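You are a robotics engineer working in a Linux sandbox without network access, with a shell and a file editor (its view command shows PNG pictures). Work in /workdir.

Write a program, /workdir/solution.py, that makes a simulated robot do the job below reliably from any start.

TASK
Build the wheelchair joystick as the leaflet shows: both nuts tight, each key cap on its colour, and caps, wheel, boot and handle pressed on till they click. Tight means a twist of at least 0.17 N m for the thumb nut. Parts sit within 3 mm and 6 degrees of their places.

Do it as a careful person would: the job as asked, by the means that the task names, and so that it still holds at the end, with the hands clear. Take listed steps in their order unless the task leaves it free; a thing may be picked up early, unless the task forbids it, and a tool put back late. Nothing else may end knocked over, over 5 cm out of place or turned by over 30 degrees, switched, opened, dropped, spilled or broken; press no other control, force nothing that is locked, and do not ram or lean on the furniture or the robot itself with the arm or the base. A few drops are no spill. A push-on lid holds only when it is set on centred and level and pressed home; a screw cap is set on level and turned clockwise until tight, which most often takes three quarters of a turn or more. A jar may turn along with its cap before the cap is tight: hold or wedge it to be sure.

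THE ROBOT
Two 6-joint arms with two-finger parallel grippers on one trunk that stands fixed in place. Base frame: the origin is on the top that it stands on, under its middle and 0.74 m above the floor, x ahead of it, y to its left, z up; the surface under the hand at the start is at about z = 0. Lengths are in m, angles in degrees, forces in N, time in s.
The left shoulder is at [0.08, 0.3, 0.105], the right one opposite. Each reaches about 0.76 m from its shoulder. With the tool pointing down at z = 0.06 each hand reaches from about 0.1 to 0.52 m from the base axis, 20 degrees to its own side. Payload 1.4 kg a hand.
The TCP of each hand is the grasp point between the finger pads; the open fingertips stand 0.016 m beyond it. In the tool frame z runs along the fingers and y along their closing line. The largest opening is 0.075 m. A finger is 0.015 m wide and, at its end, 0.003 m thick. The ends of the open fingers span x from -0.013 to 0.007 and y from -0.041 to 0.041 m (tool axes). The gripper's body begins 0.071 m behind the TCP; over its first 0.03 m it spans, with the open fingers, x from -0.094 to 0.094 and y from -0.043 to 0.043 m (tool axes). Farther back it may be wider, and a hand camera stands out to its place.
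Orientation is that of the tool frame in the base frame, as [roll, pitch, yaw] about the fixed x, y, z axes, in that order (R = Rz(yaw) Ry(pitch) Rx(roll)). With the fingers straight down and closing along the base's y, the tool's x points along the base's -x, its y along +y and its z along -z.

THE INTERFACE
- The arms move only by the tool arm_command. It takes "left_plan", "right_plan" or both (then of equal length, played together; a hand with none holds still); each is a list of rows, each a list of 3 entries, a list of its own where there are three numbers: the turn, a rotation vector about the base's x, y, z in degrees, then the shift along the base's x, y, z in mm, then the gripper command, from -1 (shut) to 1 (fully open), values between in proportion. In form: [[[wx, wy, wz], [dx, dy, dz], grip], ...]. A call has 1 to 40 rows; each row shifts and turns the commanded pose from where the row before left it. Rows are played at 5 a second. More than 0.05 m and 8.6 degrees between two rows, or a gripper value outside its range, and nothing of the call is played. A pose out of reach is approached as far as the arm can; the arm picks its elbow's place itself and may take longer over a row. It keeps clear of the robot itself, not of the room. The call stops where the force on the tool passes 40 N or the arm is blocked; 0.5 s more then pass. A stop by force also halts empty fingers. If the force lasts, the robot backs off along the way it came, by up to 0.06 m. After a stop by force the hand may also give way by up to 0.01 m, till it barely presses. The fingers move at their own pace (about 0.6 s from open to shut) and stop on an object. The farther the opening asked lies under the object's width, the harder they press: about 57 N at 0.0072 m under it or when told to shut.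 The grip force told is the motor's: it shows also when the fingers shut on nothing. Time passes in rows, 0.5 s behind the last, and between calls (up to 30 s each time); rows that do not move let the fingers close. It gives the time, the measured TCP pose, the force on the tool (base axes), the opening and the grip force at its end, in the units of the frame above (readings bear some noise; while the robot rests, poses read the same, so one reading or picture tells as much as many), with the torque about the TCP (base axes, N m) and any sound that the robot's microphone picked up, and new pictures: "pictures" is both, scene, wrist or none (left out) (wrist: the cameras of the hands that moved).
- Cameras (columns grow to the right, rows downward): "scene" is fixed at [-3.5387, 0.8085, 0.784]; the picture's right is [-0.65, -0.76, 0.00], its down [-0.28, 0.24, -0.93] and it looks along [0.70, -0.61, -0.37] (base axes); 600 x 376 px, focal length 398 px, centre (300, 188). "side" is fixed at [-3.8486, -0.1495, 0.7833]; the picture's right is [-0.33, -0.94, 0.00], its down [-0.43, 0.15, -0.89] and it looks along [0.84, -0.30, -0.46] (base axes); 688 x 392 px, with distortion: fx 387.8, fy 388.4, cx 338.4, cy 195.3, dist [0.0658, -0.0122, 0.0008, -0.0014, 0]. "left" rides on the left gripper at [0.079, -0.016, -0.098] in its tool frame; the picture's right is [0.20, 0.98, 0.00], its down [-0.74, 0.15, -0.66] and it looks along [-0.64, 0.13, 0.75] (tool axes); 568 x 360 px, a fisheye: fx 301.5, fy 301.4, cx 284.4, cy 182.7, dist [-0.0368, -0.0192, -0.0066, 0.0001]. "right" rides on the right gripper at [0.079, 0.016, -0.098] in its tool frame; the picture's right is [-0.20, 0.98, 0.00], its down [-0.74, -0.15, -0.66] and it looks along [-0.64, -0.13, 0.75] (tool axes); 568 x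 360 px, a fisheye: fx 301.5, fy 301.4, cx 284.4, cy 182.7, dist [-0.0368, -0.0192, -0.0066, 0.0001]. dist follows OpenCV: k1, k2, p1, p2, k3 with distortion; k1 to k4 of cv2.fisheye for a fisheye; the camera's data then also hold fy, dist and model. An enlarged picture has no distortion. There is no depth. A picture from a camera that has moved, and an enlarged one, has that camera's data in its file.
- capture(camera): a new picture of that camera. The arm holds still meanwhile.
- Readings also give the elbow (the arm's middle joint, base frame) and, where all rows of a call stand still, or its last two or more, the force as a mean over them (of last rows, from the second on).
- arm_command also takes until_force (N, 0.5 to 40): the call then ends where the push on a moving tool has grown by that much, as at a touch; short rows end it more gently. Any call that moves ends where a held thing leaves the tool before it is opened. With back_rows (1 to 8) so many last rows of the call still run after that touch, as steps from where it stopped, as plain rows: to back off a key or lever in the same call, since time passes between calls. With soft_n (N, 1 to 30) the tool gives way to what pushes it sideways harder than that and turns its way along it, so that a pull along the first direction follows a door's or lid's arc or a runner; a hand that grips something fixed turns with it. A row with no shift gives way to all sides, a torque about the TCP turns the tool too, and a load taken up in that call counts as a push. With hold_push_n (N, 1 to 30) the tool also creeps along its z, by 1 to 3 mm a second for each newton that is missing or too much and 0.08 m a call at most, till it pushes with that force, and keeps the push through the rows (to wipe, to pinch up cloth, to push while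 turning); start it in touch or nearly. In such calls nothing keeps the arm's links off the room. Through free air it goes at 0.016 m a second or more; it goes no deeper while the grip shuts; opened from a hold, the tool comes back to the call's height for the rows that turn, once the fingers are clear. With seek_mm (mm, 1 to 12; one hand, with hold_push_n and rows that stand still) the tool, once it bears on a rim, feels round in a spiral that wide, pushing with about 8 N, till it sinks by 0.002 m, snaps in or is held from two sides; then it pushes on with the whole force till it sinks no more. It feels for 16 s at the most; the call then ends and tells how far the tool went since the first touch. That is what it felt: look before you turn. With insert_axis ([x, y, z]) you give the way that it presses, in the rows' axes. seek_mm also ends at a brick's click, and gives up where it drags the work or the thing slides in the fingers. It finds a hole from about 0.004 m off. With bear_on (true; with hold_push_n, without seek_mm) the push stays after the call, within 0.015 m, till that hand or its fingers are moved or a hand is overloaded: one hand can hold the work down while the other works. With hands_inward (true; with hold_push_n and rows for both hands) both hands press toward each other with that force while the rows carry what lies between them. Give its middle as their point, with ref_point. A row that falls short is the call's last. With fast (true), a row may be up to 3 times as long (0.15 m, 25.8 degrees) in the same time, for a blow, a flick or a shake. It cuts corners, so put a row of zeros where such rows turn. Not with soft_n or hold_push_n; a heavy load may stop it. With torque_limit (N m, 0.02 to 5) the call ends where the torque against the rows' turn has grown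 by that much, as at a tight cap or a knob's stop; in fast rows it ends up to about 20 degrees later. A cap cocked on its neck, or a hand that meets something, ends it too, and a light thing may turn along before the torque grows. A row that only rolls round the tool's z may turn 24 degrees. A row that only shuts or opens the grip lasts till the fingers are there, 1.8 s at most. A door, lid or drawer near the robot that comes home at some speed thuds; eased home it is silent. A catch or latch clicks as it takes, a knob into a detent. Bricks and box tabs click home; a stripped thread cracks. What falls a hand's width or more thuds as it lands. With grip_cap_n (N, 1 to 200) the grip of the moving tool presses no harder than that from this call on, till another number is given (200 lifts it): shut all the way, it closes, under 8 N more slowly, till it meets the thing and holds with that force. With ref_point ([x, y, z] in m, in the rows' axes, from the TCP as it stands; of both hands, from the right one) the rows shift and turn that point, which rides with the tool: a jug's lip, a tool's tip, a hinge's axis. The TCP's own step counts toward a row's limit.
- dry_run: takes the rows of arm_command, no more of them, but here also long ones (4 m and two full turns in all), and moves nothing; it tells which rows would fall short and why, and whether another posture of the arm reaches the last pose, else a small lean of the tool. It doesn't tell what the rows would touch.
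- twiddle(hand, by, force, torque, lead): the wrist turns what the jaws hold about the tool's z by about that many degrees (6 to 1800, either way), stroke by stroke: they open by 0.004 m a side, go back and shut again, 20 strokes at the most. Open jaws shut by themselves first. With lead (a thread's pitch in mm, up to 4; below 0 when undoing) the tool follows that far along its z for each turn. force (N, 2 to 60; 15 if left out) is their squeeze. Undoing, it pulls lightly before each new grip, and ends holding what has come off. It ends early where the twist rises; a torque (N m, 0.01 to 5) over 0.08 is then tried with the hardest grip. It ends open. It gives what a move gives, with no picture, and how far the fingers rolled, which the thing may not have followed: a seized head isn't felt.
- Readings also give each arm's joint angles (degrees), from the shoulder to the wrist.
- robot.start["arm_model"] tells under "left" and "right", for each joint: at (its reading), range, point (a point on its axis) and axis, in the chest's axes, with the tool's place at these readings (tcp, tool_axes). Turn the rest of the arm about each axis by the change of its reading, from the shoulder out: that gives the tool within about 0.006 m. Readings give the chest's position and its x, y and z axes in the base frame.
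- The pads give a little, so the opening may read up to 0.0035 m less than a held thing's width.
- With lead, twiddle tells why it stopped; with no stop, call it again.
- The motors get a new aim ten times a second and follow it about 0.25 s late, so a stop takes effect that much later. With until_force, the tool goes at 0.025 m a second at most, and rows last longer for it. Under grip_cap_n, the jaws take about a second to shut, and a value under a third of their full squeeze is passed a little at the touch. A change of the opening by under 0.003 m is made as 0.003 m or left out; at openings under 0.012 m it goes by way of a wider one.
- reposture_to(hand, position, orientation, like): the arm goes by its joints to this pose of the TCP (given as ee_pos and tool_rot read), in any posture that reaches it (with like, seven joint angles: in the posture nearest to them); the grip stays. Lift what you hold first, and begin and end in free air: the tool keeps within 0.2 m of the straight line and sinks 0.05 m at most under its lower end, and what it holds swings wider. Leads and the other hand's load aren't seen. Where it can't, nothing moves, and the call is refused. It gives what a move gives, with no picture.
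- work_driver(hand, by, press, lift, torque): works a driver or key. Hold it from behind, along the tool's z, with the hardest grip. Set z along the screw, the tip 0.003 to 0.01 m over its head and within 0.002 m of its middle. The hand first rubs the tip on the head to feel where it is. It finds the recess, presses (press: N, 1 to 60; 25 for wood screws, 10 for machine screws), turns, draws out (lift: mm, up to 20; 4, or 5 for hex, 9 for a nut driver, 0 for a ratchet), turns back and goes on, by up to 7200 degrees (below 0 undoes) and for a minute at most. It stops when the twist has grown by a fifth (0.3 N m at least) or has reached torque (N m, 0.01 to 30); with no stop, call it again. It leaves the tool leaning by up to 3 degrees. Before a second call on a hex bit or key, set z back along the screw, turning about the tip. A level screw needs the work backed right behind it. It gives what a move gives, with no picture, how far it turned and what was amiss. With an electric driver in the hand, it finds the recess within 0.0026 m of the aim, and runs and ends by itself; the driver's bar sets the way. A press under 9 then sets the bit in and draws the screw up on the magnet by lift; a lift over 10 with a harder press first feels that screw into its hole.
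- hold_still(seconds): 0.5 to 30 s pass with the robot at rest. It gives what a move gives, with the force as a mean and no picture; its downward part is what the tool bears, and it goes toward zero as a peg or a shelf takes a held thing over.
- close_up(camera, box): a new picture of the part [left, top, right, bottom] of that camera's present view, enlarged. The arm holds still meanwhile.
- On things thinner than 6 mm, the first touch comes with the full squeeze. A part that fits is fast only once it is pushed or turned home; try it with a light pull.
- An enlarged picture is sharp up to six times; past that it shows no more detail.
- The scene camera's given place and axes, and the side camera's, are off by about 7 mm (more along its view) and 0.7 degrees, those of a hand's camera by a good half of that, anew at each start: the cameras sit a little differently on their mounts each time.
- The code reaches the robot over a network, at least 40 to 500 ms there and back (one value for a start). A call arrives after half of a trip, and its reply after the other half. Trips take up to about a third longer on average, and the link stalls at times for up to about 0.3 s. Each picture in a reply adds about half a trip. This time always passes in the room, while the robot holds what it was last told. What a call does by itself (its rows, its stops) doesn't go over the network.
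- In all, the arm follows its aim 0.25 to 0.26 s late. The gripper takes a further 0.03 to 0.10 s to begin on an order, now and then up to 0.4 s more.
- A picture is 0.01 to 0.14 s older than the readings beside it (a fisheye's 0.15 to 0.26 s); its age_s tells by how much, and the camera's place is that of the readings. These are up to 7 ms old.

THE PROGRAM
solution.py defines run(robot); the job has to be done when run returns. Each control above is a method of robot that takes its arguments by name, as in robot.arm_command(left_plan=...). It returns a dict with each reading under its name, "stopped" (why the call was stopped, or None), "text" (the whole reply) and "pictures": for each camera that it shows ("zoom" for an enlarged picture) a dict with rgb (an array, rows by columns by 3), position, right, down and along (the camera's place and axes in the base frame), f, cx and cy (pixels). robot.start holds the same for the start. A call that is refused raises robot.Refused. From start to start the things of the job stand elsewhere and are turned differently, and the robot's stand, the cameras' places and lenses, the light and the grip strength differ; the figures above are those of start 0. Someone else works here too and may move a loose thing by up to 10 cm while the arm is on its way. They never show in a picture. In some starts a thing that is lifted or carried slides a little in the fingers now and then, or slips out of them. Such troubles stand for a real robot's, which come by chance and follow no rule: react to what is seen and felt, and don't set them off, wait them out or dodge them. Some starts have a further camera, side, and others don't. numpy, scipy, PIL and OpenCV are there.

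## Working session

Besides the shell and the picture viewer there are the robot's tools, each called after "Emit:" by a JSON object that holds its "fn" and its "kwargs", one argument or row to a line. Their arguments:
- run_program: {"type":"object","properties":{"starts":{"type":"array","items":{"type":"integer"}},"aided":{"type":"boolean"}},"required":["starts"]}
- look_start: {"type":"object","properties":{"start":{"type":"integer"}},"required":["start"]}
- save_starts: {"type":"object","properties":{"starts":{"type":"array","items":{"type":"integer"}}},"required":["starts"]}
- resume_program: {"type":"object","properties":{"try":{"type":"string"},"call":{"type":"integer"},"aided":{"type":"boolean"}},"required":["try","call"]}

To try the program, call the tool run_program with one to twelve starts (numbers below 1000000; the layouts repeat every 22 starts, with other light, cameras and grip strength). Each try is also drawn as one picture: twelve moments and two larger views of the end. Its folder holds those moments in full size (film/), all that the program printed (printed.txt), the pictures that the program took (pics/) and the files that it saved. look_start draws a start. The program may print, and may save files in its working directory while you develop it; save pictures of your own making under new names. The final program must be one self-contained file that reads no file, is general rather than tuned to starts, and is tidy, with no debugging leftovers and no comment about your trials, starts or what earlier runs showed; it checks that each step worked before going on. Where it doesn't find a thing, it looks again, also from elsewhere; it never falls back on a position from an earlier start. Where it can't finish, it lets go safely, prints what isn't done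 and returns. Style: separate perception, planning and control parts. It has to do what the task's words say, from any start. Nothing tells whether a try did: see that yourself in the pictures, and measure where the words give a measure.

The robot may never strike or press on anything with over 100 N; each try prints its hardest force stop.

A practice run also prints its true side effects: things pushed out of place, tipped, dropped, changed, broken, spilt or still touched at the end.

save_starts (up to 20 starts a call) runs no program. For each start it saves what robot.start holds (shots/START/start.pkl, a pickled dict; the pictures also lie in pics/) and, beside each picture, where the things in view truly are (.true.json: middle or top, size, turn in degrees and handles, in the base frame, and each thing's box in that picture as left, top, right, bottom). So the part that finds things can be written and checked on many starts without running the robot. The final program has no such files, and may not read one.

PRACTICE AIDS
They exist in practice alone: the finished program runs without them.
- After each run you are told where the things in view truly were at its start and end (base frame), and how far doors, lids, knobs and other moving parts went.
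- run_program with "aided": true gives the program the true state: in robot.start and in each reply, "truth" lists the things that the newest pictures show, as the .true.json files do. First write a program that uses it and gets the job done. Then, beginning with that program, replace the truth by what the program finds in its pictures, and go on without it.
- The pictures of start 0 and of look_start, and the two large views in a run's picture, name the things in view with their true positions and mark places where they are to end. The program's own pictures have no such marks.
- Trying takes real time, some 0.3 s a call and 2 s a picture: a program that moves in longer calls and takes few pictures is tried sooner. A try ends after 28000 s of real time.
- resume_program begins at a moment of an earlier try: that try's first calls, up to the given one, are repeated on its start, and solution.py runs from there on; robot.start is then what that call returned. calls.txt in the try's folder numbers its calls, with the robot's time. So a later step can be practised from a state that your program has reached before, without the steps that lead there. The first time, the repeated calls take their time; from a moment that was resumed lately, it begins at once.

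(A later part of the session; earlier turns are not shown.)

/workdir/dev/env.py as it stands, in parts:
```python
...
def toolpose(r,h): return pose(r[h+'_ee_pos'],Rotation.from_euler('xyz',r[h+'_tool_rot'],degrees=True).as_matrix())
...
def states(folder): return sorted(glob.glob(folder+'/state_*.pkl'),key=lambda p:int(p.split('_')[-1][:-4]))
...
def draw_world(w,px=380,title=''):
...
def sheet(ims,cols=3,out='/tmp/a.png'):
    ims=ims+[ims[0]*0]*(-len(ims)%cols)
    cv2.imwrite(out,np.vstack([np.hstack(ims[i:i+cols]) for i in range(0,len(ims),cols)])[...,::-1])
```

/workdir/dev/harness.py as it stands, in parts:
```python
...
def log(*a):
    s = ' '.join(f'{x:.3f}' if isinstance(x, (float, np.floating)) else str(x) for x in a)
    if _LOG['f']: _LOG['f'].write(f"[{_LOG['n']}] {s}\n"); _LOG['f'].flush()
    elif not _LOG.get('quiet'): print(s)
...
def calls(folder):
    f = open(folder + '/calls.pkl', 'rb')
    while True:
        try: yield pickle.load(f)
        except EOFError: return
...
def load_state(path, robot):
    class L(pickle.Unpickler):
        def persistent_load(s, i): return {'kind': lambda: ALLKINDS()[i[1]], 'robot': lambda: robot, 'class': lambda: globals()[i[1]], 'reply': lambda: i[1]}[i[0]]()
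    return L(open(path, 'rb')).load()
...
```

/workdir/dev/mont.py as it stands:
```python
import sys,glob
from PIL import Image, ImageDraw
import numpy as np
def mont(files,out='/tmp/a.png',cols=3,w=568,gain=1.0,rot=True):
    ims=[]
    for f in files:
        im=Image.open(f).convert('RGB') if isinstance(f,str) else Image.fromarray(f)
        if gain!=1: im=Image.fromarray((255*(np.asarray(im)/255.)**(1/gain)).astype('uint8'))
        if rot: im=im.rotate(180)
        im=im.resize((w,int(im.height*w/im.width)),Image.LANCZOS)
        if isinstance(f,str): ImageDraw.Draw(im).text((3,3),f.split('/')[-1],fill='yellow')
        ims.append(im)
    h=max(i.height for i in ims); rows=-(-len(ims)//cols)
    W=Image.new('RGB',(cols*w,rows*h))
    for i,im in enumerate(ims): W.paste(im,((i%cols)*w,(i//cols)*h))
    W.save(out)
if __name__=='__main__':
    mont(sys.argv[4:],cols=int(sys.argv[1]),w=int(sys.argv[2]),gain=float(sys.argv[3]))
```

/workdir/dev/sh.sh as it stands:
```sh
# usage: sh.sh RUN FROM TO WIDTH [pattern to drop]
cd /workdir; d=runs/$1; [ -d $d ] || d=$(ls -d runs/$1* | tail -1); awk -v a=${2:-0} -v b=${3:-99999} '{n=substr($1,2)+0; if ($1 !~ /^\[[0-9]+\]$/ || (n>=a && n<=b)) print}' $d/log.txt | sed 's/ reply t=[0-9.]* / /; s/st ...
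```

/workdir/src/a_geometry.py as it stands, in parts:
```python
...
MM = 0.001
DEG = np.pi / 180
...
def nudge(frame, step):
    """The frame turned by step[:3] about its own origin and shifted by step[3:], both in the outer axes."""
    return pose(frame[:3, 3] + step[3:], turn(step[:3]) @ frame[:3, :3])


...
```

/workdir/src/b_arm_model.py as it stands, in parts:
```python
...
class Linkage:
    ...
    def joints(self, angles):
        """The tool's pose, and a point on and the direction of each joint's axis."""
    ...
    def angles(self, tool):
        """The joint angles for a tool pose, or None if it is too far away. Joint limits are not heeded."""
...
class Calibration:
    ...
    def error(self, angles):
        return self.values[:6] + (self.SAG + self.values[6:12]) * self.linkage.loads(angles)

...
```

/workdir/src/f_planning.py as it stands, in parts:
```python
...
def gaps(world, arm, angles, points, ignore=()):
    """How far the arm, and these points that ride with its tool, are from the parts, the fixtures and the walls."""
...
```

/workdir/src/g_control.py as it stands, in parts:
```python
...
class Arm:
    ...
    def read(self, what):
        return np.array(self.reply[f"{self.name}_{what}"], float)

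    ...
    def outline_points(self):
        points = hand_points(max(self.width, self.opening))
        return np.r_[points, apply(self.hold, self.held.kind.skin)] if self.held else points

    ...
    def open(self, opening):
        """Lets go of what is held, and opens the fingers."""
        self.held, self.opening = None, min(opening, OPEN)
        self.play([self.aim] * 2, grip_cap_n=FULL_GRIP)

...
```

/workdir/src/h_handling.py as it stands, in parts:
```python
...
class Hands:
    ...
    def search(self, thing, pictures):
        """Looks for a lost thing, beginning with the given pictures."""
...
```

View /tmp/a.png

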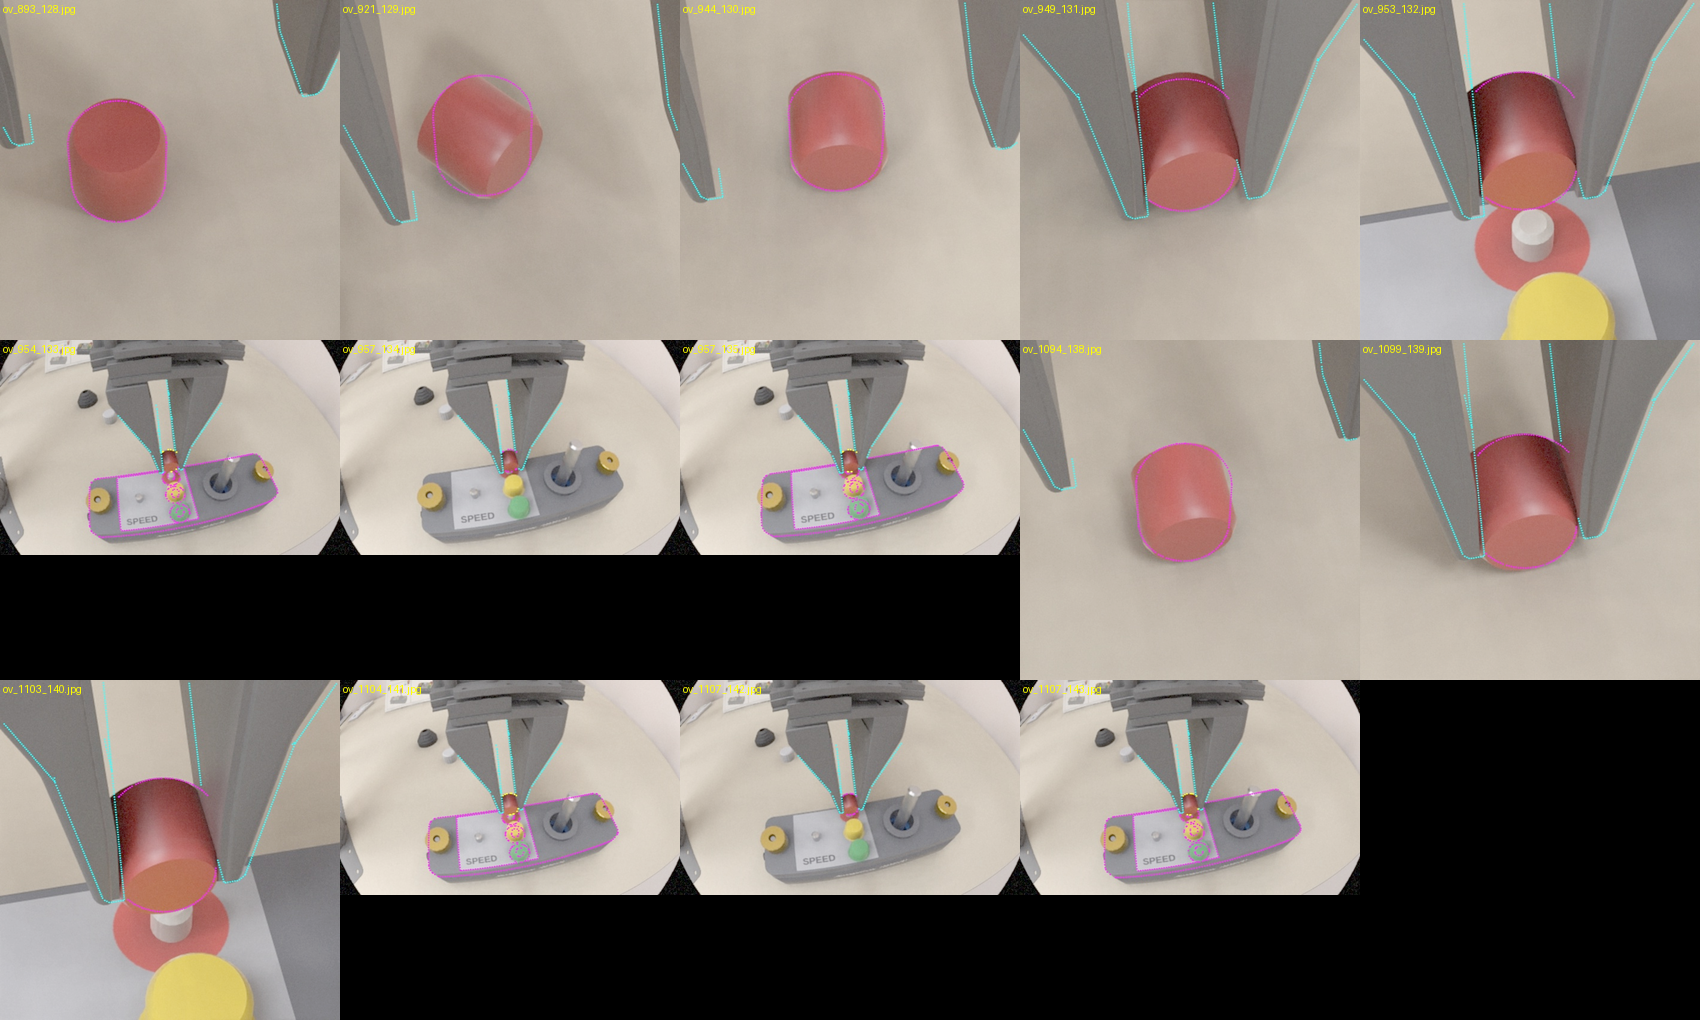

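```bash
cd /workdir && cat > /tmp/t.py <<'E'
exec(open('/workdir/dev/env.py').read())
job=load_state('runs/034_start2/state_889.pkl',None); w=job.world; arm=job.right
print('limits',arm.linkage.limits.T/DEG,'crank',arm.linkage.crank/DEG,'offsets',arm.calibration.values[:6]/DEG)
aim=arm.aim
for n,(name,k,r) in enumerate(calls('runs/034_start2')):
    if name=='arm_command' and 'right_plan' in k and 889<n<=952:
        for row in k['right_plan']: aim=nudge(aim,np.r_[np.array(row[0])*DEG,np.array(row[1])*MM])
        arm.reply=r
        if n<901 or n in (920,922,943,945,946,950): print(n,'aim',(arm.linkage.angles(aim)/DEG).round(1),'got',(arm.angles/DEG).round(1),r['right_joint angles'], r['text'][-200:] if n in(894,897) else '')
    if n>952: break
E
python3 /tmp/t.py; cat > dev/st_lag.py <<'E'
import re,sys,glob,numpy as np
for d in sorted(glob.glob('/workdir/runs/'+sys.argv[1]+'_*'),key=lambda d:int(d.split('start')[1])):
    out=[]
    for l in open(d+'/log.txt'):
        if m:=re.search(r'\[(\d+)\] (\w+) reply.* lag=\[(.*?)\] F=\[(.*?)\]',l):
            g=np.array(m[3].split(),float)
            if np.hypot(g[3],g[4])>12 and g[5]<6: out.append(f'{m[1]}{m[2][0]}:{np.hypot(g[3],g[4]):.0f}')
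    print(d[-8:],' '.join(out[:40]))
E
python3 dev/st_lag.py 034
```

```text
limits [[-148.  -88.    2.  -88.  -88. -118.]
 [ 173.  118.  175.   88.   88.  118.]] crank 13.757550747615984 offsets [-1.61  0.63 -0.61  5.07  1.15 -0.17]
892 aim [-11.9  54.3  42.9  77.8  -1.1  80.1] got [-12.2  55.3  42.2  77.8  -0.9  79.2] [-12.1, 55.5, 0.0, 41.9, 78.0, 90.9, 79.2] 
894 aim [-11.5  59.5  33.4  81.5  -1.3  70.4] got [-11.8  59.1  35.   75.7  -1.1  70.3] [-11.8, 59.1, 0.0, 35.0, 75.8, 91.1, 70.3] elbow: [0.3009, -0.351, 0.2402]
right joints allow a turn about the tool's z of: [40.0, -10.0]
chest position: [0.0001, -0.0001, 0.1051]
chest axes: [[1.0, 0.0, 0.0], [0.0, 1.0, 0.0], [0.0, 0.0, 1.0]]
895 aim [-11.4  60.1  35.3  84.2  -1.3  69.6] got [-11.7  59.5  35.6  76.2  -1.1  69.4] [-11.7, 59.6, 0.0, 35.4, 76.3, 91.1, 69.4] 
896 aim [-11.5  59.9  39.   84.3  -1.2  69.8] got [-11.8  59.3  39.3  77.2  -1.1  69.4] [-11.8, 59.5, 0.0, 39.0, 77.4, 91.1, 69.4] 
897 aim [-11.4  62.3  33.9  87.   -1.2  70. ] got [-11.8  60.9  35.5  75.3  -0.5  68.9] [-11.8, 61.0, 0.0, 35.2, 75.4, 90.5, 68.8] t_elbow: [0.306, -0.3511, 0.2329]
right joints allow a turn about the tool's z of: [40.0, 0.0]
chest position: [0.0001, -0.0001, 0.1051]
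chest axes: [[1.0, 0.0, 0.0], [0.0, 1.0, 0.0], [0.0, 0.0, 1.0]]
898 aim [-11.7  54.4  49.1  79.7  -1.2  70.5] got [-11.9  55.7  47.8  79.3  -0.6  69.7] [-12.0, 55.7, 0.0, 47.7, 79.3, 90.5, 69.6] 
899 aim [-12.   46.5  49.8  87.   -1.2  70.1] got [-12.1  46.9  50.6  80.6  -0.8  69.8] [-12.1, 47.0, 0.0, 50.4, 80.7, 90.7, 69.7] 
920 aim [-8.3 54.3 42.8 77.8 -1.1 23. ] got [-8.2 54.7 45.1 77.4 -1.6 22.8] [-8.2, 54.9, 0.0, 44.8, 77.5, 91.6, 22.8] 
922 aim [-8.4 48.3 40.  86.7 -1.1 22.9] got [-8.3 48.7 41.  79.1 -1.6 22.9] [-8.3, 48.7, 0.0, 41.0, 79.0, 91.6, 22.8] 
943 aim [ -4.3  54.7  42.1  78.2  -1.1 -19.1] got [ -4.1  53.6  45.8  76.4  -1.9 -19.3] [-4.1, 53.7, 0.0, 45.6, 76.5, 91.9, -19.2] 
945 aim [ -4.   57.9  36.1  80.1  -0.3 -21. ] got [ -3.9  56.7  39.6  77.3  -1.2 -21. ] [-3.9, 56.7, 0.0, 39.5, 77.3, 91.2, -21.0] 
946 aim [ -3.9  57.   40.5  78.1  -0.2 -21.3] got [ -3.9  56.   43.4  76.6  -0.9 -21.1] [-3.9, 56.0, 0.0, 43.3, 76.7, 90.9, -21.1] 
950 aim [ -3.9  59.   32.2  83.5  -0.4 -21.4] got [ -3.7  56.4  36.7  76.8  -1.1 -21.5] [-3.8, 56.3, 0.0, 36.9, 76.6, 91.1, -21.4] 
4_start0 
4_start1 
4_start2 894r:20 895r:33 896r:30 897r:45 899r:24 922r:29 950r:16
4_start3 
4_start5 
4_start8 
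4_start9 
_start10 
_start11 
_start12 
_start14 
_start18 
```

```bash
cd /workdir && cat > /tmp/t.py <<'E'
exec(open('/workdir/dev/env.py').read())
job=load_state('runs/034_start2/state_889.pkl',None); w=job.world; arm=job.right
aim=arm.aim
for n,(name,k,r) in enumerate(calls('runs/034_start2')):
    if name=='arm_command' and 'right_plan' in k and 889<n<=952:
        for row in k['right_plan']: aim=nudge(aim,np.r_[np.array(row[0])*DEG,np.array(row[1])*MM])
        arm.reply=r
        tool,pts,axes=arm.linkage.joints(arm.angles)
        tau=np.cross(axes,tool[:3,3]-pts)@arm.read('force')+axes@arm.read('wrist_torque')
        tt,tp,_=arm.linkage.joints(arm.angles+arm.calibration.error(arm.angles))
        if n<901 or n in (920,922,943,945,946,950): print(n,'lag',((arm.angles-arm.linkage.angles(aim))/DEG).round(1),'tau',tau,'wrist',(tp[3]/MM).round(),'tool',(tt[:3,3]/MM).round(),'gaps',(np.array(gaps(w,arm,arm.angles,arm.outline_points()))/MM).round())
        if n==897: print(r['text'])
    if n>952: break
print(w.edges)
sheet([draw_world(w,600)],1)
E
python3 /tmp/t.py
```

```text
892 lag [-0.3  1.1 -0.6  0.   0.2 -0.9] tau [-0.26 -0.57 -1.1  -1.07 -0.01  0.18] wrist [ 536. -417.  276.] tool [ 533. -371.   36.] gaps [ 16.  50. 143.]
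894 lag [-0.3 -0.4  1.6 -5.8  0.2 -0.1] tau [ 0.28  0.63  0.82  0.59  0.03 -0.14] wrist [ 544. -416.  276.] tool [ 556. -376.   35.] gaps [  8.  50. 128.]
895 lag [-0.2 -0.5  0.3 -8.   0.2 -0.3] tau [-0.42 -0.98 -0.9  -0.72 -0.08  0.09] wrist [ 546. -415.  270.] tool [ 552. -374.   29.] gaps [  3.  50. 128.]
896 lag [-0.3 -0.5  0.2 -7.1  0.1 -0.5] tau [-0.28 -1.01 -1.35 -1.25 -0.1   0.11] wrist [ 547. -416.  255.] tool [ 534. -371.   16.] gaps [ 11.  50. 133.]
897 lag [ -0.3  -1.4   1.6 -11.8   0.7  -1.1] tau [ 0.64  2.45  2.95  2.15 -0.05 -0.59] wrist [ 550. -417.  259.] tool [ 553. -374.   18.] gaps [ -4.  50. 125.]
clock: 1987.5
left_ee_pos: [0.2045, 0.3672, 0.1597]
left_tool_rot: [-179.4, 10.6, -155.3]
left_force: [0.1, 0.1, 0.8]
left_mean force: [-0.52, 0.14, 0.22]
left_wrist_torque: [0.0, 0.01, 0.0]
left_width: 0.0319
left_grasp_force: 0.0
left_joint angles: [-25.5, -24.0, 0.0, 114.5, 78.9, 89.3, -0.8]
left_elbow: [-0.019, 0.263, 0.346]
right_ee_pos: [0.5773, -0.3676, 0.0255]
right_tool_rot: [172.4, 3.5, 99.1]
right_force: [-12.2, 2.7, -4.8]
right_mean force: [-14.24, 2.64, -3.4]
right_wrist_torque: [-0.16, -0.93, 0.07]
right_width: 0.0364
right_grasp_force: 0.0
right_joint angles: [-11.8, 61.0, 0.0, 35.2, 75.4, 90.5, 68.8]
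right_elbow: [0.306, -0.3511, 0.2329]
right joints allow a turn about the tool's z of: [40.0, 0.0]
chest position: [0.0001, -0.0001, 0.1051]
chest axes: [[1.0, 0.0, 0.0], [0.0, 1.0, 0.0], [0.0, 0.0, 1.0]]
898 lag [-0.3  1.2 -1.3 -0.4  0.6 -0.8] tau [-0.15 -2.12 -2.87 -2.15  0.2   0.36] wrist [ 539. -415.  249.] tool [ 499. -362.   14.] gaps [  4.  50. 150.]
899 lag [-0.1  0.4  0.8 -6.4  0.4 -0.3] tau [ 0.39  0.57  0.36 -0.21  0.06 -0.04] wrist [ 513. -410.  307.] tool [ 492. -362.   69.] gaps [ 41.  50. 170.]
920 lag [ 0.1  0.4  2.3 -0.5 -0.5 -0.3] tau [-0.1   1.03  0.64  0.09 -0.08 -0.04] wrist [ 543. -384.  268.] tool [ 492. -359.   30.] gaps [ 23.  50. 138.]
922 lag [ 0.2  0.4  1.  -7.6 -0.5 -0. ] tau [ 0.11  0.63  0.25 -0.36 -0.    0.03] wrist [ 520. -380.  334.] tool [ 504. -362.   91.] gaps [ 50.  50. 152.]
943 lag [ 0.2 -1.1  3.7 -1.8 -0.8 -0.2] tau [ 0.65  0.05 -0.12 -0.18  0.19 -0.01] wrist [ 544. -348.  274.] tool [ 494. -360.   35.] gaps [ 21.  50. 134.]
945 lag [ 0.1 -1.3  3.6 -2.9 -0.9  0.1] tau [-0.24  0.44  0.33  0.1  -0.07  0.01] wrist [ 551. -347.  276.] tool [ 511. -359.   35.] gaps [ 12.  50. 124.]
946 lag [ 0.1 -1.1  2.9 -1.5 -0.7  0.2] tau [-0.38 -0.64 -0.79 -0.59 -0.18 -0.09] wrist [ 550. -347.  266.] tool [ 501. -357.   27.] gaps [ 12.  50. 128.]
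950 lag [ 0.1 -2.5  4.6 -6.7 -0.6 -0.1] tau [-0.05  0.91  1.02  0.64  0.07  0.07] wrist [ 549. -346.  291.] tool [ 524. -359.   48.] gaps [ 22.  50. 123.]
[[ 1.   -0.   -0.76]
 [ 0.98  0.2  -0.69]
 [ 0.99 -0.11 -0.81]
 [-0.   -1.   -0.86]
 [ 0.    1.   -0.58]
 [ 0.78 -0.62 -0.95]
 [ 0.8  -0.6  -0.95]
 [ 0.69 -0.72 -0.94]
 [ 0.8   0.6  -0.61]
 [ 0.74  0.67 -0.58]
 [ 0.72  0.7  -0.57]
 [ 0.77 -0.64 -0.95]
 [ 0.71 -0.71 -0.94]
 [ 0.72  0.7  -0.57]
 [ 0.71  0.71 -0.58]]
```

View /tmp/a.png

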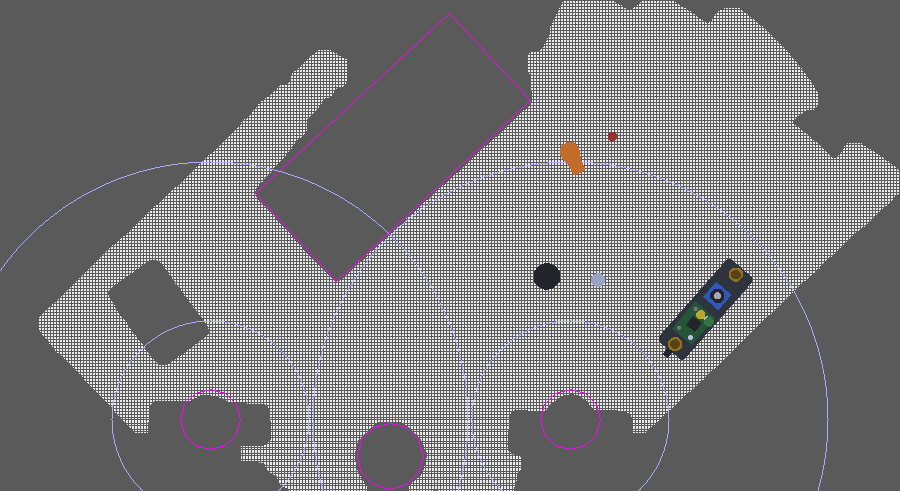

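```bash
cd /workdir && cat > dev/st_j4.py <<'E'
exec(open('/workdir/dev/env.py').read())
import re
for d in sorted(glob.glob('/workdir/runs/'+sys.argv[1]+'_*'),key=lambda d:int(d.split('start')[1])):
    job=load_state(states(d)[0],None); lag={}
    for l in open(d+'/log.txt'):
        if m:=re.search(r'\[(\d+)\] (\w+) reply.* lag=\[(.*?)\]',l): lag[int(m[1])]=(m[2],np.array(m[3].split(),float)*U)
    rows={'left':[],'right':[]}
    for n,(name,k,r) in enumerate(calls(d)):
        if n in lag and name=='arm_command':
            h,g=lag[n]; arm=getattr(job,h); told=toolpose(r,h); aim=nudge(told,-g)
            a,b=arm.linkage.angles(aim),arm.linkage.angles(told)
            if a is not None and b is not None and abs(g[5])<9*MM or True:
                if a is not None and b is not None: rows[h].append(np.r_[n,a/DEG,(b-a)/DEG])
    for h in rows:
        R=np.array(rows[h]); hi=R[R[:,4]>79]
        print(d[-7:],h,'off',(getattr(job,h).calibration.values[:6]/DEG).round(1),'maxJ4 got %.1f'%(R[:,4]+R[:,10]).max(),' '.join(f'({r[3]:.0f},{r[4]:.0f},{r[10]:+.0f})' for r in hi[np.argsort(hi[:,10])][:6]), '| stretched',' '.join(f'({r[3]:.0f},{r[4]:.0f},{r[10]:+.0f})' for r in hi[np.argsort(hi[:,3])][:4]))
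E
python3 dev/st_j4.py 034
```

```text
_start0 left off [-0.9 -0.3 -0.1 -0.2 -1.4 -1.2] maxJ4 got 84.7 (104,85,-0) (104,85,-0) (114,80,-0) (114,80,+0) (104,85,+0) (114,80,+0) | stretched (76,79,+1) (104,85,+0) (104,85,-0) (104,85,-0)
_start0 right off [-1.7  0.5 -0.3  2.7  1.7  1.3] maxJ4 got 84.6 (74,83,-1) (74,83,-1) (104,82,-1) (104,82,-1) (104,83,-1) (62,81,-0) | stretched (43,82,+0) (43,81,+0) (44,79,-0) (44,80,+1)
_start1 left off [-0.5  0.1 -0.5  0.3 -1.7 -0.7] maxJ4 got 84.7 (104,85,-0) (105,84,-0) (114,80,-0) (114,80,-0) (115,80,-0) (104,85,-0) | stretched (104,85,-0) (104,85,-0) (105,84,-0) (114,80,-0)
_start1 right off [-0.3  0.7 -0.2  2.2 -2.1 -1.3] maxJ4 got 85.9 (41,83,-2) (62,87,-1) (104,82,-1) (104,83,-1) (42,81,-0) (104,85,-0) | stretched (41,83,-2) (42,81,-0) (44,80,+0) (51,79,+0)
_start2 left off [-1.7 -0.3 -1.1  1.9  1.1 -1.8] maxJ4 got 84.8 (104,85,-0) (105,83,-0) (114,79,-0) (114,79,+0) (104,85,+0) (125,80,+0) | stretched (104,85,-0) (104,85,+0) (105,83,-0) (114,79,+0)
_start2 right off [-1.6  0.6 -0.6  5.1  1.2 -0.2] maxJ4 got 84.8 (34,87,-12) (35,84,-8) (40,87,-8) (39,84,-7) (32,83,-7) (50,87,-6) | stretched (32,83,-7) (33,82,-6) (34,87,-12) (35,84,-8)
_start3 left off [ 1.5  0.3 -1.   2.6 -2.2  2.1] maxJ4 got 84.8 (104,85,-0) (105,82,+0) (104,85,+0) | stretched (104,85,-0) (104,85,+0) (105,82,+0)
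_start3 right off [ 0.7  0.4 -0.8 -0.2  1.1  0.4] maxJ4 got 85.6 (114,80,-0) (77,79,-0) (104,85,-0) (105,86,-0) (104,85,-0) (105,85,-0) | stretched (77,79,-0) (77,79,-0) (104,85,+0) (104,85,-0)
_start5 left off [-0.4  0.3 -0.7 -0.4 -2.9 -2.8] maxJ4 got 84.8 (105,85,-0) (115,81,+0) (115,81,+0) (104,85,+0) (115,80,+0) (104,85,+0) | stretched (104,85,+0) (104,85,+0) (105,85,-0) (115,80,+0)
_start5 right off [-0.8  0.3 -0.4  2.4 -1.4 -1.3] maxJ4 got 84.9 (104,83,-1) (104,82,-1) (104,82,-1) (84,80,-1) (104,83,-1) (90,80,-1) | stretched (45,79,+1) (80,83,-1) (81,81,-1) (81,81,-1)
_start8 left off [ 3.5  0.1  0.1  3.7 -4.4 -3.3] maxJ4 got 84.8 (104,85,+0) (104,85,+0) | stretched (104,85,+0) (104,85,+0)
_start8 right off [ 2.6  0.8 -1.1 -1.5 -0.4  3.4] maxJ4 got 87.5 (72,86,-1) (74,84,-1) (74,84,-1) (78,88,-1) (77,88,-1) (72,86,-1) | stretched (71,88,-1) (72,86,-1) (72,86,-1) (72,86,-1)
_start9 left off [-0.4  0.4 -0.  -0.3  2.   4.5] maxJ4 got 84.9 (105,85,-0) (115,80,-0) (114,80,-0) (104,85,-0) (115,80,+0) (125,80,+0) | stretched (104,85,+0) (104,85,-0) (105,85,-0) (114,80,-0)
_start9 right off [-0.1  0.5 -1.   1.1 -0.4 -0.4] maxJ4 got 84.8 (105,83,-2) (105,84,-2) (76,82,-2) (76,82,-2) (73,85,-2) (73,85,-2) | stretched (44,81,-0) (45,81,+0) (47,79,+1) (48,82,-0)
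start10 left off [ 1.8 -0.   0.1  1.6  0.9  2.5] maxJ4 got 85.0 (104,84,-0) (104,85,-0) (104,85,-0) (124,85,+0) | stretched (104,84,-0) (104,85,-0) (104,85,-0) (124,85,+0)
start10 right off [ 1.6  0.2 -0.2 -2.9  0.9  0.6] maxJ4 got 86.9 (71,80,-2) (75,87,-0) (104,85,-0) (104,85,-0) (104,85,-0) (115,83,-0) | stretched (46,84,+0) (48,83,+0) (49,81,+0) (51,79,+1)
start11 left off [-1.   0.3 -0.5  0.9  1.4 -0.1] maxJ4 got 84.5 (114,80,-0) (104,85,-0) (104,85,-0) (115,79,-0) (105,84,-0) (115,79,+0) | stretched (104,85,-0) (104,85,-0) (105,84,-0) (114,80,-0)
start11 right off [-1.1  0.3 -0.5  2.4  2.   0.2] maxJ4 got 84.7 (82,82,-1) (78,81,-1) (78,81,-1) (44,80,-1) (75,83,-0) (105,83,-0) | stretched (44,80,-1) (75,83,-0) (78,81,-1) (78,81,-1)
start12 left off [-1.9  0.7 -0.9 -1.1  0.8  1.7] maxJ4 got 85.3 (124,84,-0) (97,81,-0) (104,85,-0) (98,80,-0) (116,81,-0) (77,80,+0) | stretched (50,82,+1) (53,79,+1) (77,80,+0) (77,80,+1)
start12 right off [-0.7  0.6 -0.5  3.6 -3.5 -0.8] maxJ4 got 85.0 (38,83,-3) (42,79,-1) (77,81,-1) (77,81,-1) (98,80,-0) (104,85,-0) | stretched (38,83,-3) (42,79,-1) (74,82,-0) (77,81,-1)
start14 left off [-1.3  0.4 -0.4  1.3  0.4  0.3] maxJ4 got 84.8 (105,83,-1) (61,84,-0) (104,85,-0) (104,85,+0) | stretched (61,84,-0) (104,85,-0) (104,85,+0) (105,83,-1)
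start14 right off [-0.5  0.9 -0.7  4.8 -2.  -2.7] maxJ4 got 84.9 (81,80,-1) (81,80,-1) (105,80,-0) (82,80,-0) (104,85,-0) (104,80,-0) | stretched (81,80,-1) (81,80,-1) (82,80,-0) (104,80,-0)
start18 left off [-0.7  0.3 -0.6 -4.5 -1.3 -1.5] maxJ4 got 84.8 (54,82,-1) (53,82,-0) (116,84,-0) (104,85,-0) (116,84,-0) (104,85,-0) | stretched (53,82,-0) (54,82,-1) (76,84,+0) (76,83,+0)
start18 right off [-0.9  0.4 -0.6 -2.2 -0.4 -3.6] maxJ4 got 87.3 (43,85,-2) (48,82,-2) (48,82,-2) (50,79,-2) (49,80,-1) (48,83,-1) | stretched (34,82,+1) (36,80,+0) (43,85,-2) (48,83,-1)
```

```bash
cd /workdir && grep -n "slipped" runs/*/log.txt | grep SETBACK | cut -c1-120; for s in 0 1 5 9 10 12 14 18; do echo == $s; grep -E "FOUND|SETBACK" runs/034_start$s/log.txt | cut -c1-170 | sed 's/  */ /g' | head -70; done
```

```text
runs/031_start15/log.txt:324:[259] SETBACK the cover slipped out of the fingers
runs/031_start9/log.txt:130:[147] SETBACK the case slipped out of the fingers
runs/034_start9/log.txt:1506:[800] SETBACK the handle slipped out of the fingers
== 0
[156] SETBACK the circuit board is not where it was
[175] FOUND circuit board [ 110.39 -204.67 -0.04] -84.267
[539] SETBACK the cover is not where it was
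[558] FOUND case [ 257.23 -507.92 -1.12] -64.288
[595] SETBACK the cover is not where it was
[614] FOUND case [ 270.3 -497.21 -0.64] -72.698
[614] FOUND yellow cap [ 287.42 -421.97 -0.12] -0.065
== 1
[579] SETBACK the thumb nut does not go into its seat
== 5
[513] SETBACK something keeps the fingers from the thumb nut
[542] SETBACK something keeps the fingers from the thumb nut
== 9
[751] SETBACK the handle is not where it was
[770] FOUND lying handle [ 367.88 -364.97 -0.54] 173.969
[800] SETBACK the handle slipped out of the fingers
[820] FOUND lying handle [ 418.13 -384.71 -0.2 ] 147.438
[835] SETBACK the hand was stopped
== 10
[158] SETBACK the circuit board is not where it was
[171] FOUND circuit board [ 179.28 -103.2 -0.39] -0.972
== 12
[378] SETBACK the stick unit does not go into its seat
[397] FOUND speed wheel [ 407.89 -123.03 -0.01] -7.489
== 14
[462] SETBACK the thumb nut does not go into its seat
== 18
[459] SETBACK the thumb nut is not where it was
[472] FOUND thumb nut [428.66 104.84 -0.08] 0.607
```

```bash
cd /workdir && sh dev/sh.sh 034_start9 722 900 190 "candidate|miss|review" | grep -v -E "right z=(1[0-9][0-9]|2[0-9][0-9])\..*w=(75|30|29)" | head -130
```

```text
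[722] TRUTH stick handle [496. -394. 14.] yaw -43.000 tilt 79 moved [1. -1. 0.]
[722] right z=24.7 lag=[-0.22 0.46 0.01 -3.23 -1.27 -2.87] F=[1.6 0.5 0.8] Tz=[-0.01 0.02 0.05] w=30 gf=53.3 
[723] in hand lying handle firm [0.04 0.34 -0.02 -0.46 0.4 0.05] 0.760 slid [0.04 0.34 -0.02 -0.46 0.4 0.05] 0.760
[724] TRUTH stick handle [497. -394. 42.] yaw -44.000 tilt 80 moved [1. 0. 28.]
[724] right z=52.5 lag=[-0.3 0.24 0.01 -1.76 -1.44 -3.08] F=[-1.3 1.3 0. ] Tz=[0.02 -0.04 -0.03] w=30 gf=54.0 
[724] PUT lying handle [353.54 -362.17 0. ] 108.000
[726] TRUTH stick handle [356. -365. 38.] yaw -65.000 tilt 80 moved [-141. 29. -4.]
[726] right z=48.8 lag=[-0.15 0.53 0.37 -1. -1.75 -0.16] F=[-0.4 0. 0. ] Tz=[0.04 0. 0.02] w=30 gf=54.0 
[727] in hand lying handle firm [-0.01 -0.17 -0.05 -0.2 -0.06 0.37] 0.909 slid [-0.01 -0.17 -0.05 -0.2 -0.06 0.37] 0.909
[728] TRUTH stick handle [356. -364. 21.] yaw -68.000 tilt 80 moved [0. 1. -17.]
[728] right z=31.0 lag=[-0.28 0.41 0.4 -1.43 -2.53 -0.44] F=[0.1 0. 0.8] Tz=[0.02 0. -0.02] w=30 gf=54.3 
[729] TRUTH stick handle [356. -364. 14.] yaw -69.000 tilt 80 moved [0. 0. -7.]
[729] right z=24.7 lag=[-0.25 0.29 0.3 -1.21 -2.23 2.47] F=[-0.6 -0.3 3.3] Tz=[-0.03 0.08 -0.04] w=30 gf=54.2 
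[729] down 0.388
[730] TRUTH stick handle [356. -364. 14.] yaw -72.000 tilt 79 moved [0. 0. 0.]
[730] right z=22.4 lag=[-0.25 0.29 0.3 -2.21 -1.73 0.17] F=[-0.6 0.3 0.6] Tz=[-0.02 0. 0.03] w=54 gf=0.0 
[731] right z=59.3 lag=[-0.11 0.87 0.2 -2.31 -2.17 -3.98] F=[0.1 0.6 -0.7] Tz=[0.02 -0.02 -0.03] w=54 gf=0.1 
[732] look lying handle [0.02 0.01 0.3 -1.01 -1.78 0.05] 0.882 0.704 118.323 z 0.048
[733] TAKE lying handle [352.21 -364.44 0.05] right 0 -33 54.000
[735] right z=64.8 lag=[0.36 -0.6 0.22 -1.77 -1.09 -0.83] F=[0.1 -0.3 -0.2] Tz=[-0.01 0.02 -0.04] w=54 gf=0.0 
[736] look lying handle [-0.08 -0.02 0.05 0.35 1.57 -0.03] 0.991 0.987 150.240 z 0.022
[737] right z=56.2 lag=[0.18 -0.14 0.44 -2.96 -1.86 -2.26] F=[-0.4 -0.3 0.8] Tz=[0.01 0.02 0.02] w=54 gf=0.1 
[738] right z=34.5 lag=[0.31 -0.58 0.56 -1.35 -0.73 0.58] F=[0.4 0.5 0.3] Tz=[0. 0.01 0.04] w=54 gf=0.0 
[739] right z=23.9 lag=[0.22 -0.56 0.35 -1.94 -1.4 -0.21] F=[-0.6 1.2 0. ] Tz=[0. -0.01 0.01] w=54 gf=0.0 
[740] TRUTH stick handle [355. -366. 15.] yaw -44.000 tilt 79 moved [-1. -2. 1.]
[740] right z=23.5 lag=[0.22 -0.56 0.65 -1.64 -1.6 -0.61] F=[-0.1 0.6 0.4] Tz=[0.01 0.04 -0.01] w=30 gf=54.1 
[741] in hand lying handle firm [0.2 -0.02 -0.31 2.75 -0.11 1.76] 0.642 slid [0.2 -0.02 -0.31 2.75 -0.11 1.76] 0.642
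[742] TRUTH stick handle [349. -356. 25.] yaw -61.000 tilt 52 moved [-6. 10. 10.]
[742] right z=47.9 lag=[-0.03 0.08 0.21 -2.85 -2.18 -4.15] F=[-0.6 -0.1 -0.6] Tz=[0.03 0. -0.03] w=30 gf=54.4 
[742] PUT handle [353.54 -362.17 0. ] -12.000
[744] TRUTH stick handle [367. -366. 63.] yaw 175.000 tilt 28 moved [18. -10. 38.]
[744] right z=82.4 lag=[-0.42 0.2 -0.34 -2.09 -1.21 -2.46] F=[0.1 1.4 0.9] Tz=[-0.04 0.06 0.01] w=30 gf=53.8 
[745] TRUTH stick handle [367. -367. 50.] yaw 175.000 tilt 28 moved [0. -1. -13.]
[745] right z=69.9 lag=[-0.29 0.16 -0.39 -2.19 -1.8 -1.68] F=[-0.1 0.4 1. ] Tz=[0. 0.02 0.01] w=30 gf=53.7 
[746] in hand handle firm [0.03 8.99 -0.2 -3.66 0.7 0.34] 0.324 slid [0.07 3.11 -0.15 -5.86 0.72 2.93] 0.343
[747] TRUTH stick handle [368. -365. 33.] yaw 175.000 tilt 28 moved [1. 2. -17.]
[747] right z=52.7 lag=[-0.4 0.17 -0.27 -2.81 -1.48 -2.6 ] F=[-1.9 -1. -0.5] Tz=[0. -0.03 -0.01] w=30 gf=54.4 
[748] TRUTH stick handle [369. -365. 27.] yaw 175.000 tilt 28 moved [1. 0. -6.]
[748] right z=46.3 lag=[-0.45 -0.05 -0.37 -1.57 -1.59 -0.38] F=[0.4 -0.3 0.9] Tz=[0.03 0.04 -0.01] w=30 gf=53.7 
[748] down -0.366
[749] TRUTH stick handle [371. -365. 14.] yaw 175.000 tilt 79 moved [2. 0. -13.]
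[749] right z=45.9 lag=[-0.42 -0.26 -0.2 -1.27 -1.59 -0.68] F=[0. 0.4 1.3] Tz=[-0.02 -0.02 0. ] w=54 gf=0.1 
[750] right z=82.9 lag=[-0.34 0.13 -0.3 -2.05 -1.58 -4.66] F=[-0.1 0.7 -0.7] Tz=[-0.01 -0.04 0. ] w=54 gf=0.1 
[751] look handle [0. -0.01 0.87 -18.23 5.37 -0.02] 0.109 0.111 18.215 z -0.018
[751] SETBACK the handle is not where it was
[752] right z=143.7 lag=[-0.43 0.01 -0.37 -1.47 -1.4 -3.81] F=[-0.2 0.8 -0.6] Tz=[0.01 0.01 -0.02] w=54 gf=0.1 
[770] FOUND lying handle [367.88 -364.97 -0.54] 173.969
[770] STEP handle
[771] TAKE lying handle [367.88 -364.97 -0.54] right 180 0 54.000
[773] right z=63.5 lag=[-0.66 -0.09 0.08 -2.17 -2.45 -0.9 ] F=[0.1 -0.2 -0.2] Tz=[0. 0.03 0. ] w=54 gf=0.0 
[774] look lying handle [0. 0.1 1.36 -0.1 0.92 0.39] 0.990 0.989 134.230 z -0.143
[775] right z=56.7 lag=[-0.8 -0.26 -0.29 -1.99 -3.03 -0.99] F=[0.7 -0.3 0.5] Tz=[-0.02 0.01 -0.01] w=54 gf=0.0 
[776] right z=30.7 lag=[-0.82 -0.05 -0.26 -1.72 -3.16 -1.11] F=[0.4 -0.5 0.5] Tz=[-0.02 0.04 -0.02] w=54 gf=0.1 
[777] right z=24.4 lag=[-0.85 0.07 -0.23 -1.54 -3.37 -0.53] F=[0. -0.6 0.3] Tz=[-0.03 0.02 0.02] w=54 gf=0.0 
[778] TRUTH stick handle [372. -365. 14.] yaw -175.000 tilt 79 moved [1. 0. 0.]
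[778] right z=23.5 lag=[-0.67 -0.15 -0.03 -1.44 -2.77 -1.43] F=[1.6 -0.8 0.6] Tz=[0.01 0. 0.02] w=30 gf=54.3 
[779] in hand lying handle firm [-0. -0.4 -0.1 -1.98 0.03 -0.07] 0.851 slid [-0. -0.4 -0.1 -1.98 0.03 -0.07] 0.851
[780] TRUTH stick handle [371. -365. 38.] yaw -176.000 tilt 79 moved [-1. 0. 24.]
[780] right z=47.9 lag=[-0.43 0.24 -0.03 -2.22 -2.34 -5. ] F=[0.3 -0.6 0.1] Tz=[0.01 0. -0.01] w=30 gf=54.0 
[780] PUT lying handle [353.54 -362.17 0. ] 108.000
[782] TRUTH stick handle [355. -363. 40.] yaw 120.000 tilt 79 moved [-16. 2. 2.]
[782] right z=49.0 lag=[-0.14 0.26 0.26 -1.02 -1.17 -0.63] F=[0.5 -0.5 0.5] Tz=[0.02 0.02 0. ] w=30 gf=54.6 
[783] in hand lying handle firm [0.02 0.23 -0.13 1.15 0.26 -1.06] 0.869 slid [0.02 0.23 -0.13 1.15 0.26 -1.06] 0.869
[784] TRUTH stick handle [356. -364. 21.] yaw 119.000 tilt 79 moved [1. -1. -19.]
[784] right z=30.6 lag=[-0.2 0.36 0.24 -1.43 -2.02 -0.46] F=[0.3 0.8 0.4] Tz=[-0.05 0.01 -0.01] w=30 gf=53.9 
[785] TRUTH stick handle [356. -364. 14.] yaw 118.000 tilt 79 moved [0. 0. -7.]
[785] right z=23.3 lag=[-0.24 0.12 0.24 -0.9 -1.82 1.91] F=[0.3 -1.1 3. ] Tz=[-0.11 0.05 0.02] w=30 gf=53.9 
[785] down -0.157
[786] TRUTH stick handle [355. -364. 14.] yaw 93.000 tilt 79 moved [-1. 0. 0.]
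[786] right z=21.3 lag=[-0.24 0.12 0.34 -2.4 -1.62 -0.09] F=[-0.2 0.1 0.3] Tz=[0. 0.06 -0.03] w=54 gf=0.1 
[787] TRUTH stick handle [356. -364. 14.] yaw 109.000 tilt 79 moved [1. 0. 0.]
[787] right z=58.3 lag=[-0.1 0.7 0.24 -2.25 -1.56 -4.13] F=[-0.3 0.5 -0.5] Tz=[-0.02 0. -0.01] w=54 gf=0.0 
[788] look lying handle [0.03 0.01 0.61 -1.59 -1.21 0.07] 0.902 0.743 122.885 z 0.066
[789] TAKE lying handle [351.94 -364.04 0.07] right 0 -33 54.000
[791] right z=63.6 lag=[0.28 -0.36 0.19 -1.13 -1.43 -2.06] F=[-0.2 -1. 0.7] Tz=[0.02 -0.02 -0.01] w=54 gf=0.0 
[792] look lying handle [-0.09 -0.02 0.13 0.87 1.65 -0.07] 0.973 0.963 148.956 z -0.008
[793] right z=56.9 lag=[0.2 -0.22 0.18 -2.47 -1.82 -2.76] F=[-0.6 0. -0.7] Tz=[0. -0.01 -0.02] w=54 gf=0.1 
[794] right z=33.7 lag=[0.32 -0.56 0.29 -1.58 -0.92 -0.69] F=[0.2 0.8 1.4] Tz=[0. 0.02 -0.06] w=54 gf=0.0 
[795] right z=24.7 lag=[0.34 -0.59 0.39 -2.19 -0.83 -0.66] F=[-0.5 0.2 0.3] Tz=[-0.03 0.03 -0.01] w=54 gf=0.1 
[796] TRUTH stick handle [355. -365. 15.] yaw 137.000 tilt 79 moved [-1. -1. 1.]
[796] right z=23.6 lag=[0.22 -0.54 0.44 -2.09 -0.63 -1.76] F=[1. 0.4 -0.1] Tz=[0.04 0.03 -0.02] w=30 gf=54.0 
[797] in hand lying handle firm [0.03 -0.05 -0.05 2.59 -0.05 1.67] 0.618 slid [0.03 -0.05 -0.05 2.59 -0.05 1.67] 0.618
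[798] TRUTH stick handle [352. -360. 40.] yaw 139.000 tilt 79 moved [-3. 5. 25.]
[798] right z=49.0 lag=[0.12 -0.04 0.51 -3.1 -2.87 -4.3 ] F=[-0.3 0.6 -0.5] Tz=[0.01 0. 0.06] w=30 gf=53.4 
[798] PUT handle [353.54 -362.17 0. ] -12.000
[800] TRUTH stick handle [423. -383. 14.] yaw 179.000 tilt 80 moved [71. -23. -26.]
[800] right z=109.1 lag=[-67.97 59.75 92.12 -8.13 18.4 20.4 ] F=[-0.5 0.5 -0.7] Tz=[-0.04 0.01 -0.05] w=0 gf=38.8 stop=stopped in row 7 (right hand): the held thing left the tool; the comman
[800] SETBACK the handle slipped out of the fingers
[801] TRUTH stick handle [422. -384. 14.] yaw 148.000 tilt 79 moved [-1. -1. 0.]
[801] right z=109.1 lag=[0. 0. 0. 0.1 0.2 0. ] F=[0.2 0.7 -0.4] Tz=[-0.02 0.03 0.01] w=10 gf=0.0 
[802] right z=148.1 lag=[-0.01 0.24 -0.06 0.76 -1.5 -1.87] F=[0.5 -0.4 -0.2] Tz=[-0.01 0.01 0.01] w=10 gf=0.0 
[820] FOUND lying handle [418.13 -384.71 -0.2 ] 147.438
[820] STEP handle
[821] TAKE lying handle [418.13 -384.71 -0.2 ] right 180 0 54.000
[823] right z=67.3 lag=[-0.3 -0.42 0.12 0.29 -0.07 2.54] F=[0.2 0.1 1.1] Tz=[-0.01 -0.01 0. ] w=54 gf=0.1 
[824] look lying handle [0.04 0.08 0.35 -0.53 0.55 0.03] 0.932 0.810 127.545 z -0.173
[825] right z=56.7 lag=[-0.17 -0.17 -0.01 0.36 -0.5 2.46] F=[0.2 -0.3 0.2] Tz=[-0.05 0.03 0.01] w=54 gf=0.1 
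[826] right z=31.0 lag=[-0.09 -0.01 -0.14 0.15 -0.26 2.65] F=[0.7 0. 0.3] Tz=[-0.03 0.07 -0.03] w=54 gf=0.1 
[827] right z=23.6 lag=[-0.18 -0.11 -0.27 0.43 -0.2 2.44] F=[0.2 -0.2 1.2] Tz=[0. 0.03 0. ] w=54 gf=0.1 
[828] TRUTH stick handle [422. -385. 14.] yaw 158.000 tilt 79 moved [0. -1. 0.]
[828] right z=22.8 lag=[-0.2 -0.33 -0.27 0.73 -0.2 1.64] F=[1.5 -0.1 0.7] Tz=[0.06 -0.01 0.03] w=30 gf=53.9 
[829] in hand lying handle firm [-0.01 -0.04 -0.58 -1.01 0.2 -0.02] 0.708 slid [-0.01 -0.04 -0.58 -1.01 0.2 -0.02] 0.708
[830] TRUTH stick handle [421. -385. 37.] yaw 159.000 tilt 79 moved [-1. 0. 23.]
[830] right z=45.8 lag=[0.01 0.37 -0.27 -0.87 0.53 -3.34] F=[-1. 0.3 -0.2] Tz=[0.01 -0.03 0.01] w=30 gf=54.6 
[830] PUT lying handle [353.54 -362.17 0. ] 108.000
[832] TRUTH stick handle [355. -356. 27.] yaw 115.000 tilt 22 moved [-66. 29. -10.]
[832] right z=56.6 lag=[0.01 -0.21 0.04 1.38 0.34 7.89] F=[1.6 -0.1 6.4] Tz=[-0.09 0.07 0.02] w=30 gf=53.9 
[833] in hand lying handle firm [0.04 -3.73 0.12 0.8 0.3 6.68] 0.155 slid [-0.04 9.59 -0.06 1.14 -0.31 16.6 ] 0.455
[834] TRUTH stick handle [354. -355. 27.] yaw 114.000 tilt 22 moved [-1. 1. 0.]
[834] right z=54.8 lag=[0.63 -2.12 -0.02 1.87 1.31 31.97] F=[-1.2 -1.4 20.1] Tz=[-0.23 0.14 -0.01] w=30 gf=53.7 
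[835] TRUTH stick handle [350. -352. 27.] yaw 114.000 tilt 28 moved [-4. 3. 0.]
[835] right z=55.6 lag=[2.8 -2.44 0.03 -2.45 5.54 66.24] F=[0.6 -0.7 0.7] Tz=[0.05 0.04 0.04] w=30 gf=53.6 stop=stopped in row 11 (right hand): the force on the tool passed its limit at 40 N
[835] SETBACK the hand was stopped
[836] TRUTH stick handle [352. -354. 77.] yaw 114.000 tilt 28 moved [2. -2. 50.]
[838] TRUTH stick handle [356. -257. 99.] yaw 115.000 tilt 32 moved [4. 97. 22.]
[841] TRUTH stick handle [245. -311. 190.] yaw 176.000 tilt 56 moved [-111. -54. 91.]
[844] TRUTH stick handle [244. -307. 105.] yaw 153.000 tilt 34 moved [-1. 4. -85.]
[847] TRUTH stick handle [318. -435. 98.] yaw -116.000 tilt 33 moved [74. -128. -7.]
[850] TRUTH stick handle [237. -355. 189.] yaw -172.000 tilt 57 moved [-81. 80. 91.]
[853] TRUTH stick handle [236. -359. 105.] yaw -153.000 tilt 34 moved [-1. -4. -84.]
[854] PUT lying handle [348.48 -382.49 0. ] 164.000
[856] TRUTH stick handle [349. -385. 27.] yaw 173.000 tilt 30 moved [113. -26. -78.]
[856] right z=54.5 lag=[-0.69 -0.84 -0.07 2.77 -2.41 5.78] F=[2.8 -0.3 10.5] Tz=[-0.02 -0.06 0.03] w=30 gf=53.6 {'stops so far': '1, the hardest at 40 N'}
[857] in hand lying handle firm [-0. -3.35 0.03 1.44 -0.02 2.38] 0.081 slid [0.01 -4.6 0.07 -3.12 0.05 -1.46] 0.000
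[858] TRUTH stick handle [348. -385. 26.] yaw 173.000 tilt 33 moved [-1. 0. -1.]
[858] right z=52.5 lag=[-1.47 -2.7 -0.05 4.04 -4.08 27.54] F=[-1.7 0.7 21.2] Tz=[-0.06 -0.21 -0.01] w=30 gf=54.4 {'stops so far': '1, the hardest at 40 N'}
[859] TRUTH stick handle [330. -380. 15.] yaw -112.000 tilt 88 moved [-18. 5. -11.]
[859] right z=28.1 lag=[-0.32 3.5 0.11 -18.25 1.06 34.13] F=[-1.2 0.2 27.1] Tz=[-0.04 0.1 -0.01] w=30 gf=54.6 {'stops so far': '1, the hardest at 40 N'}
[859] down 4.308
[860] TRUTH stick handle [331. -386. 14.] yaw 143.000 tilt 80 moved [1. -6. -1.]
```

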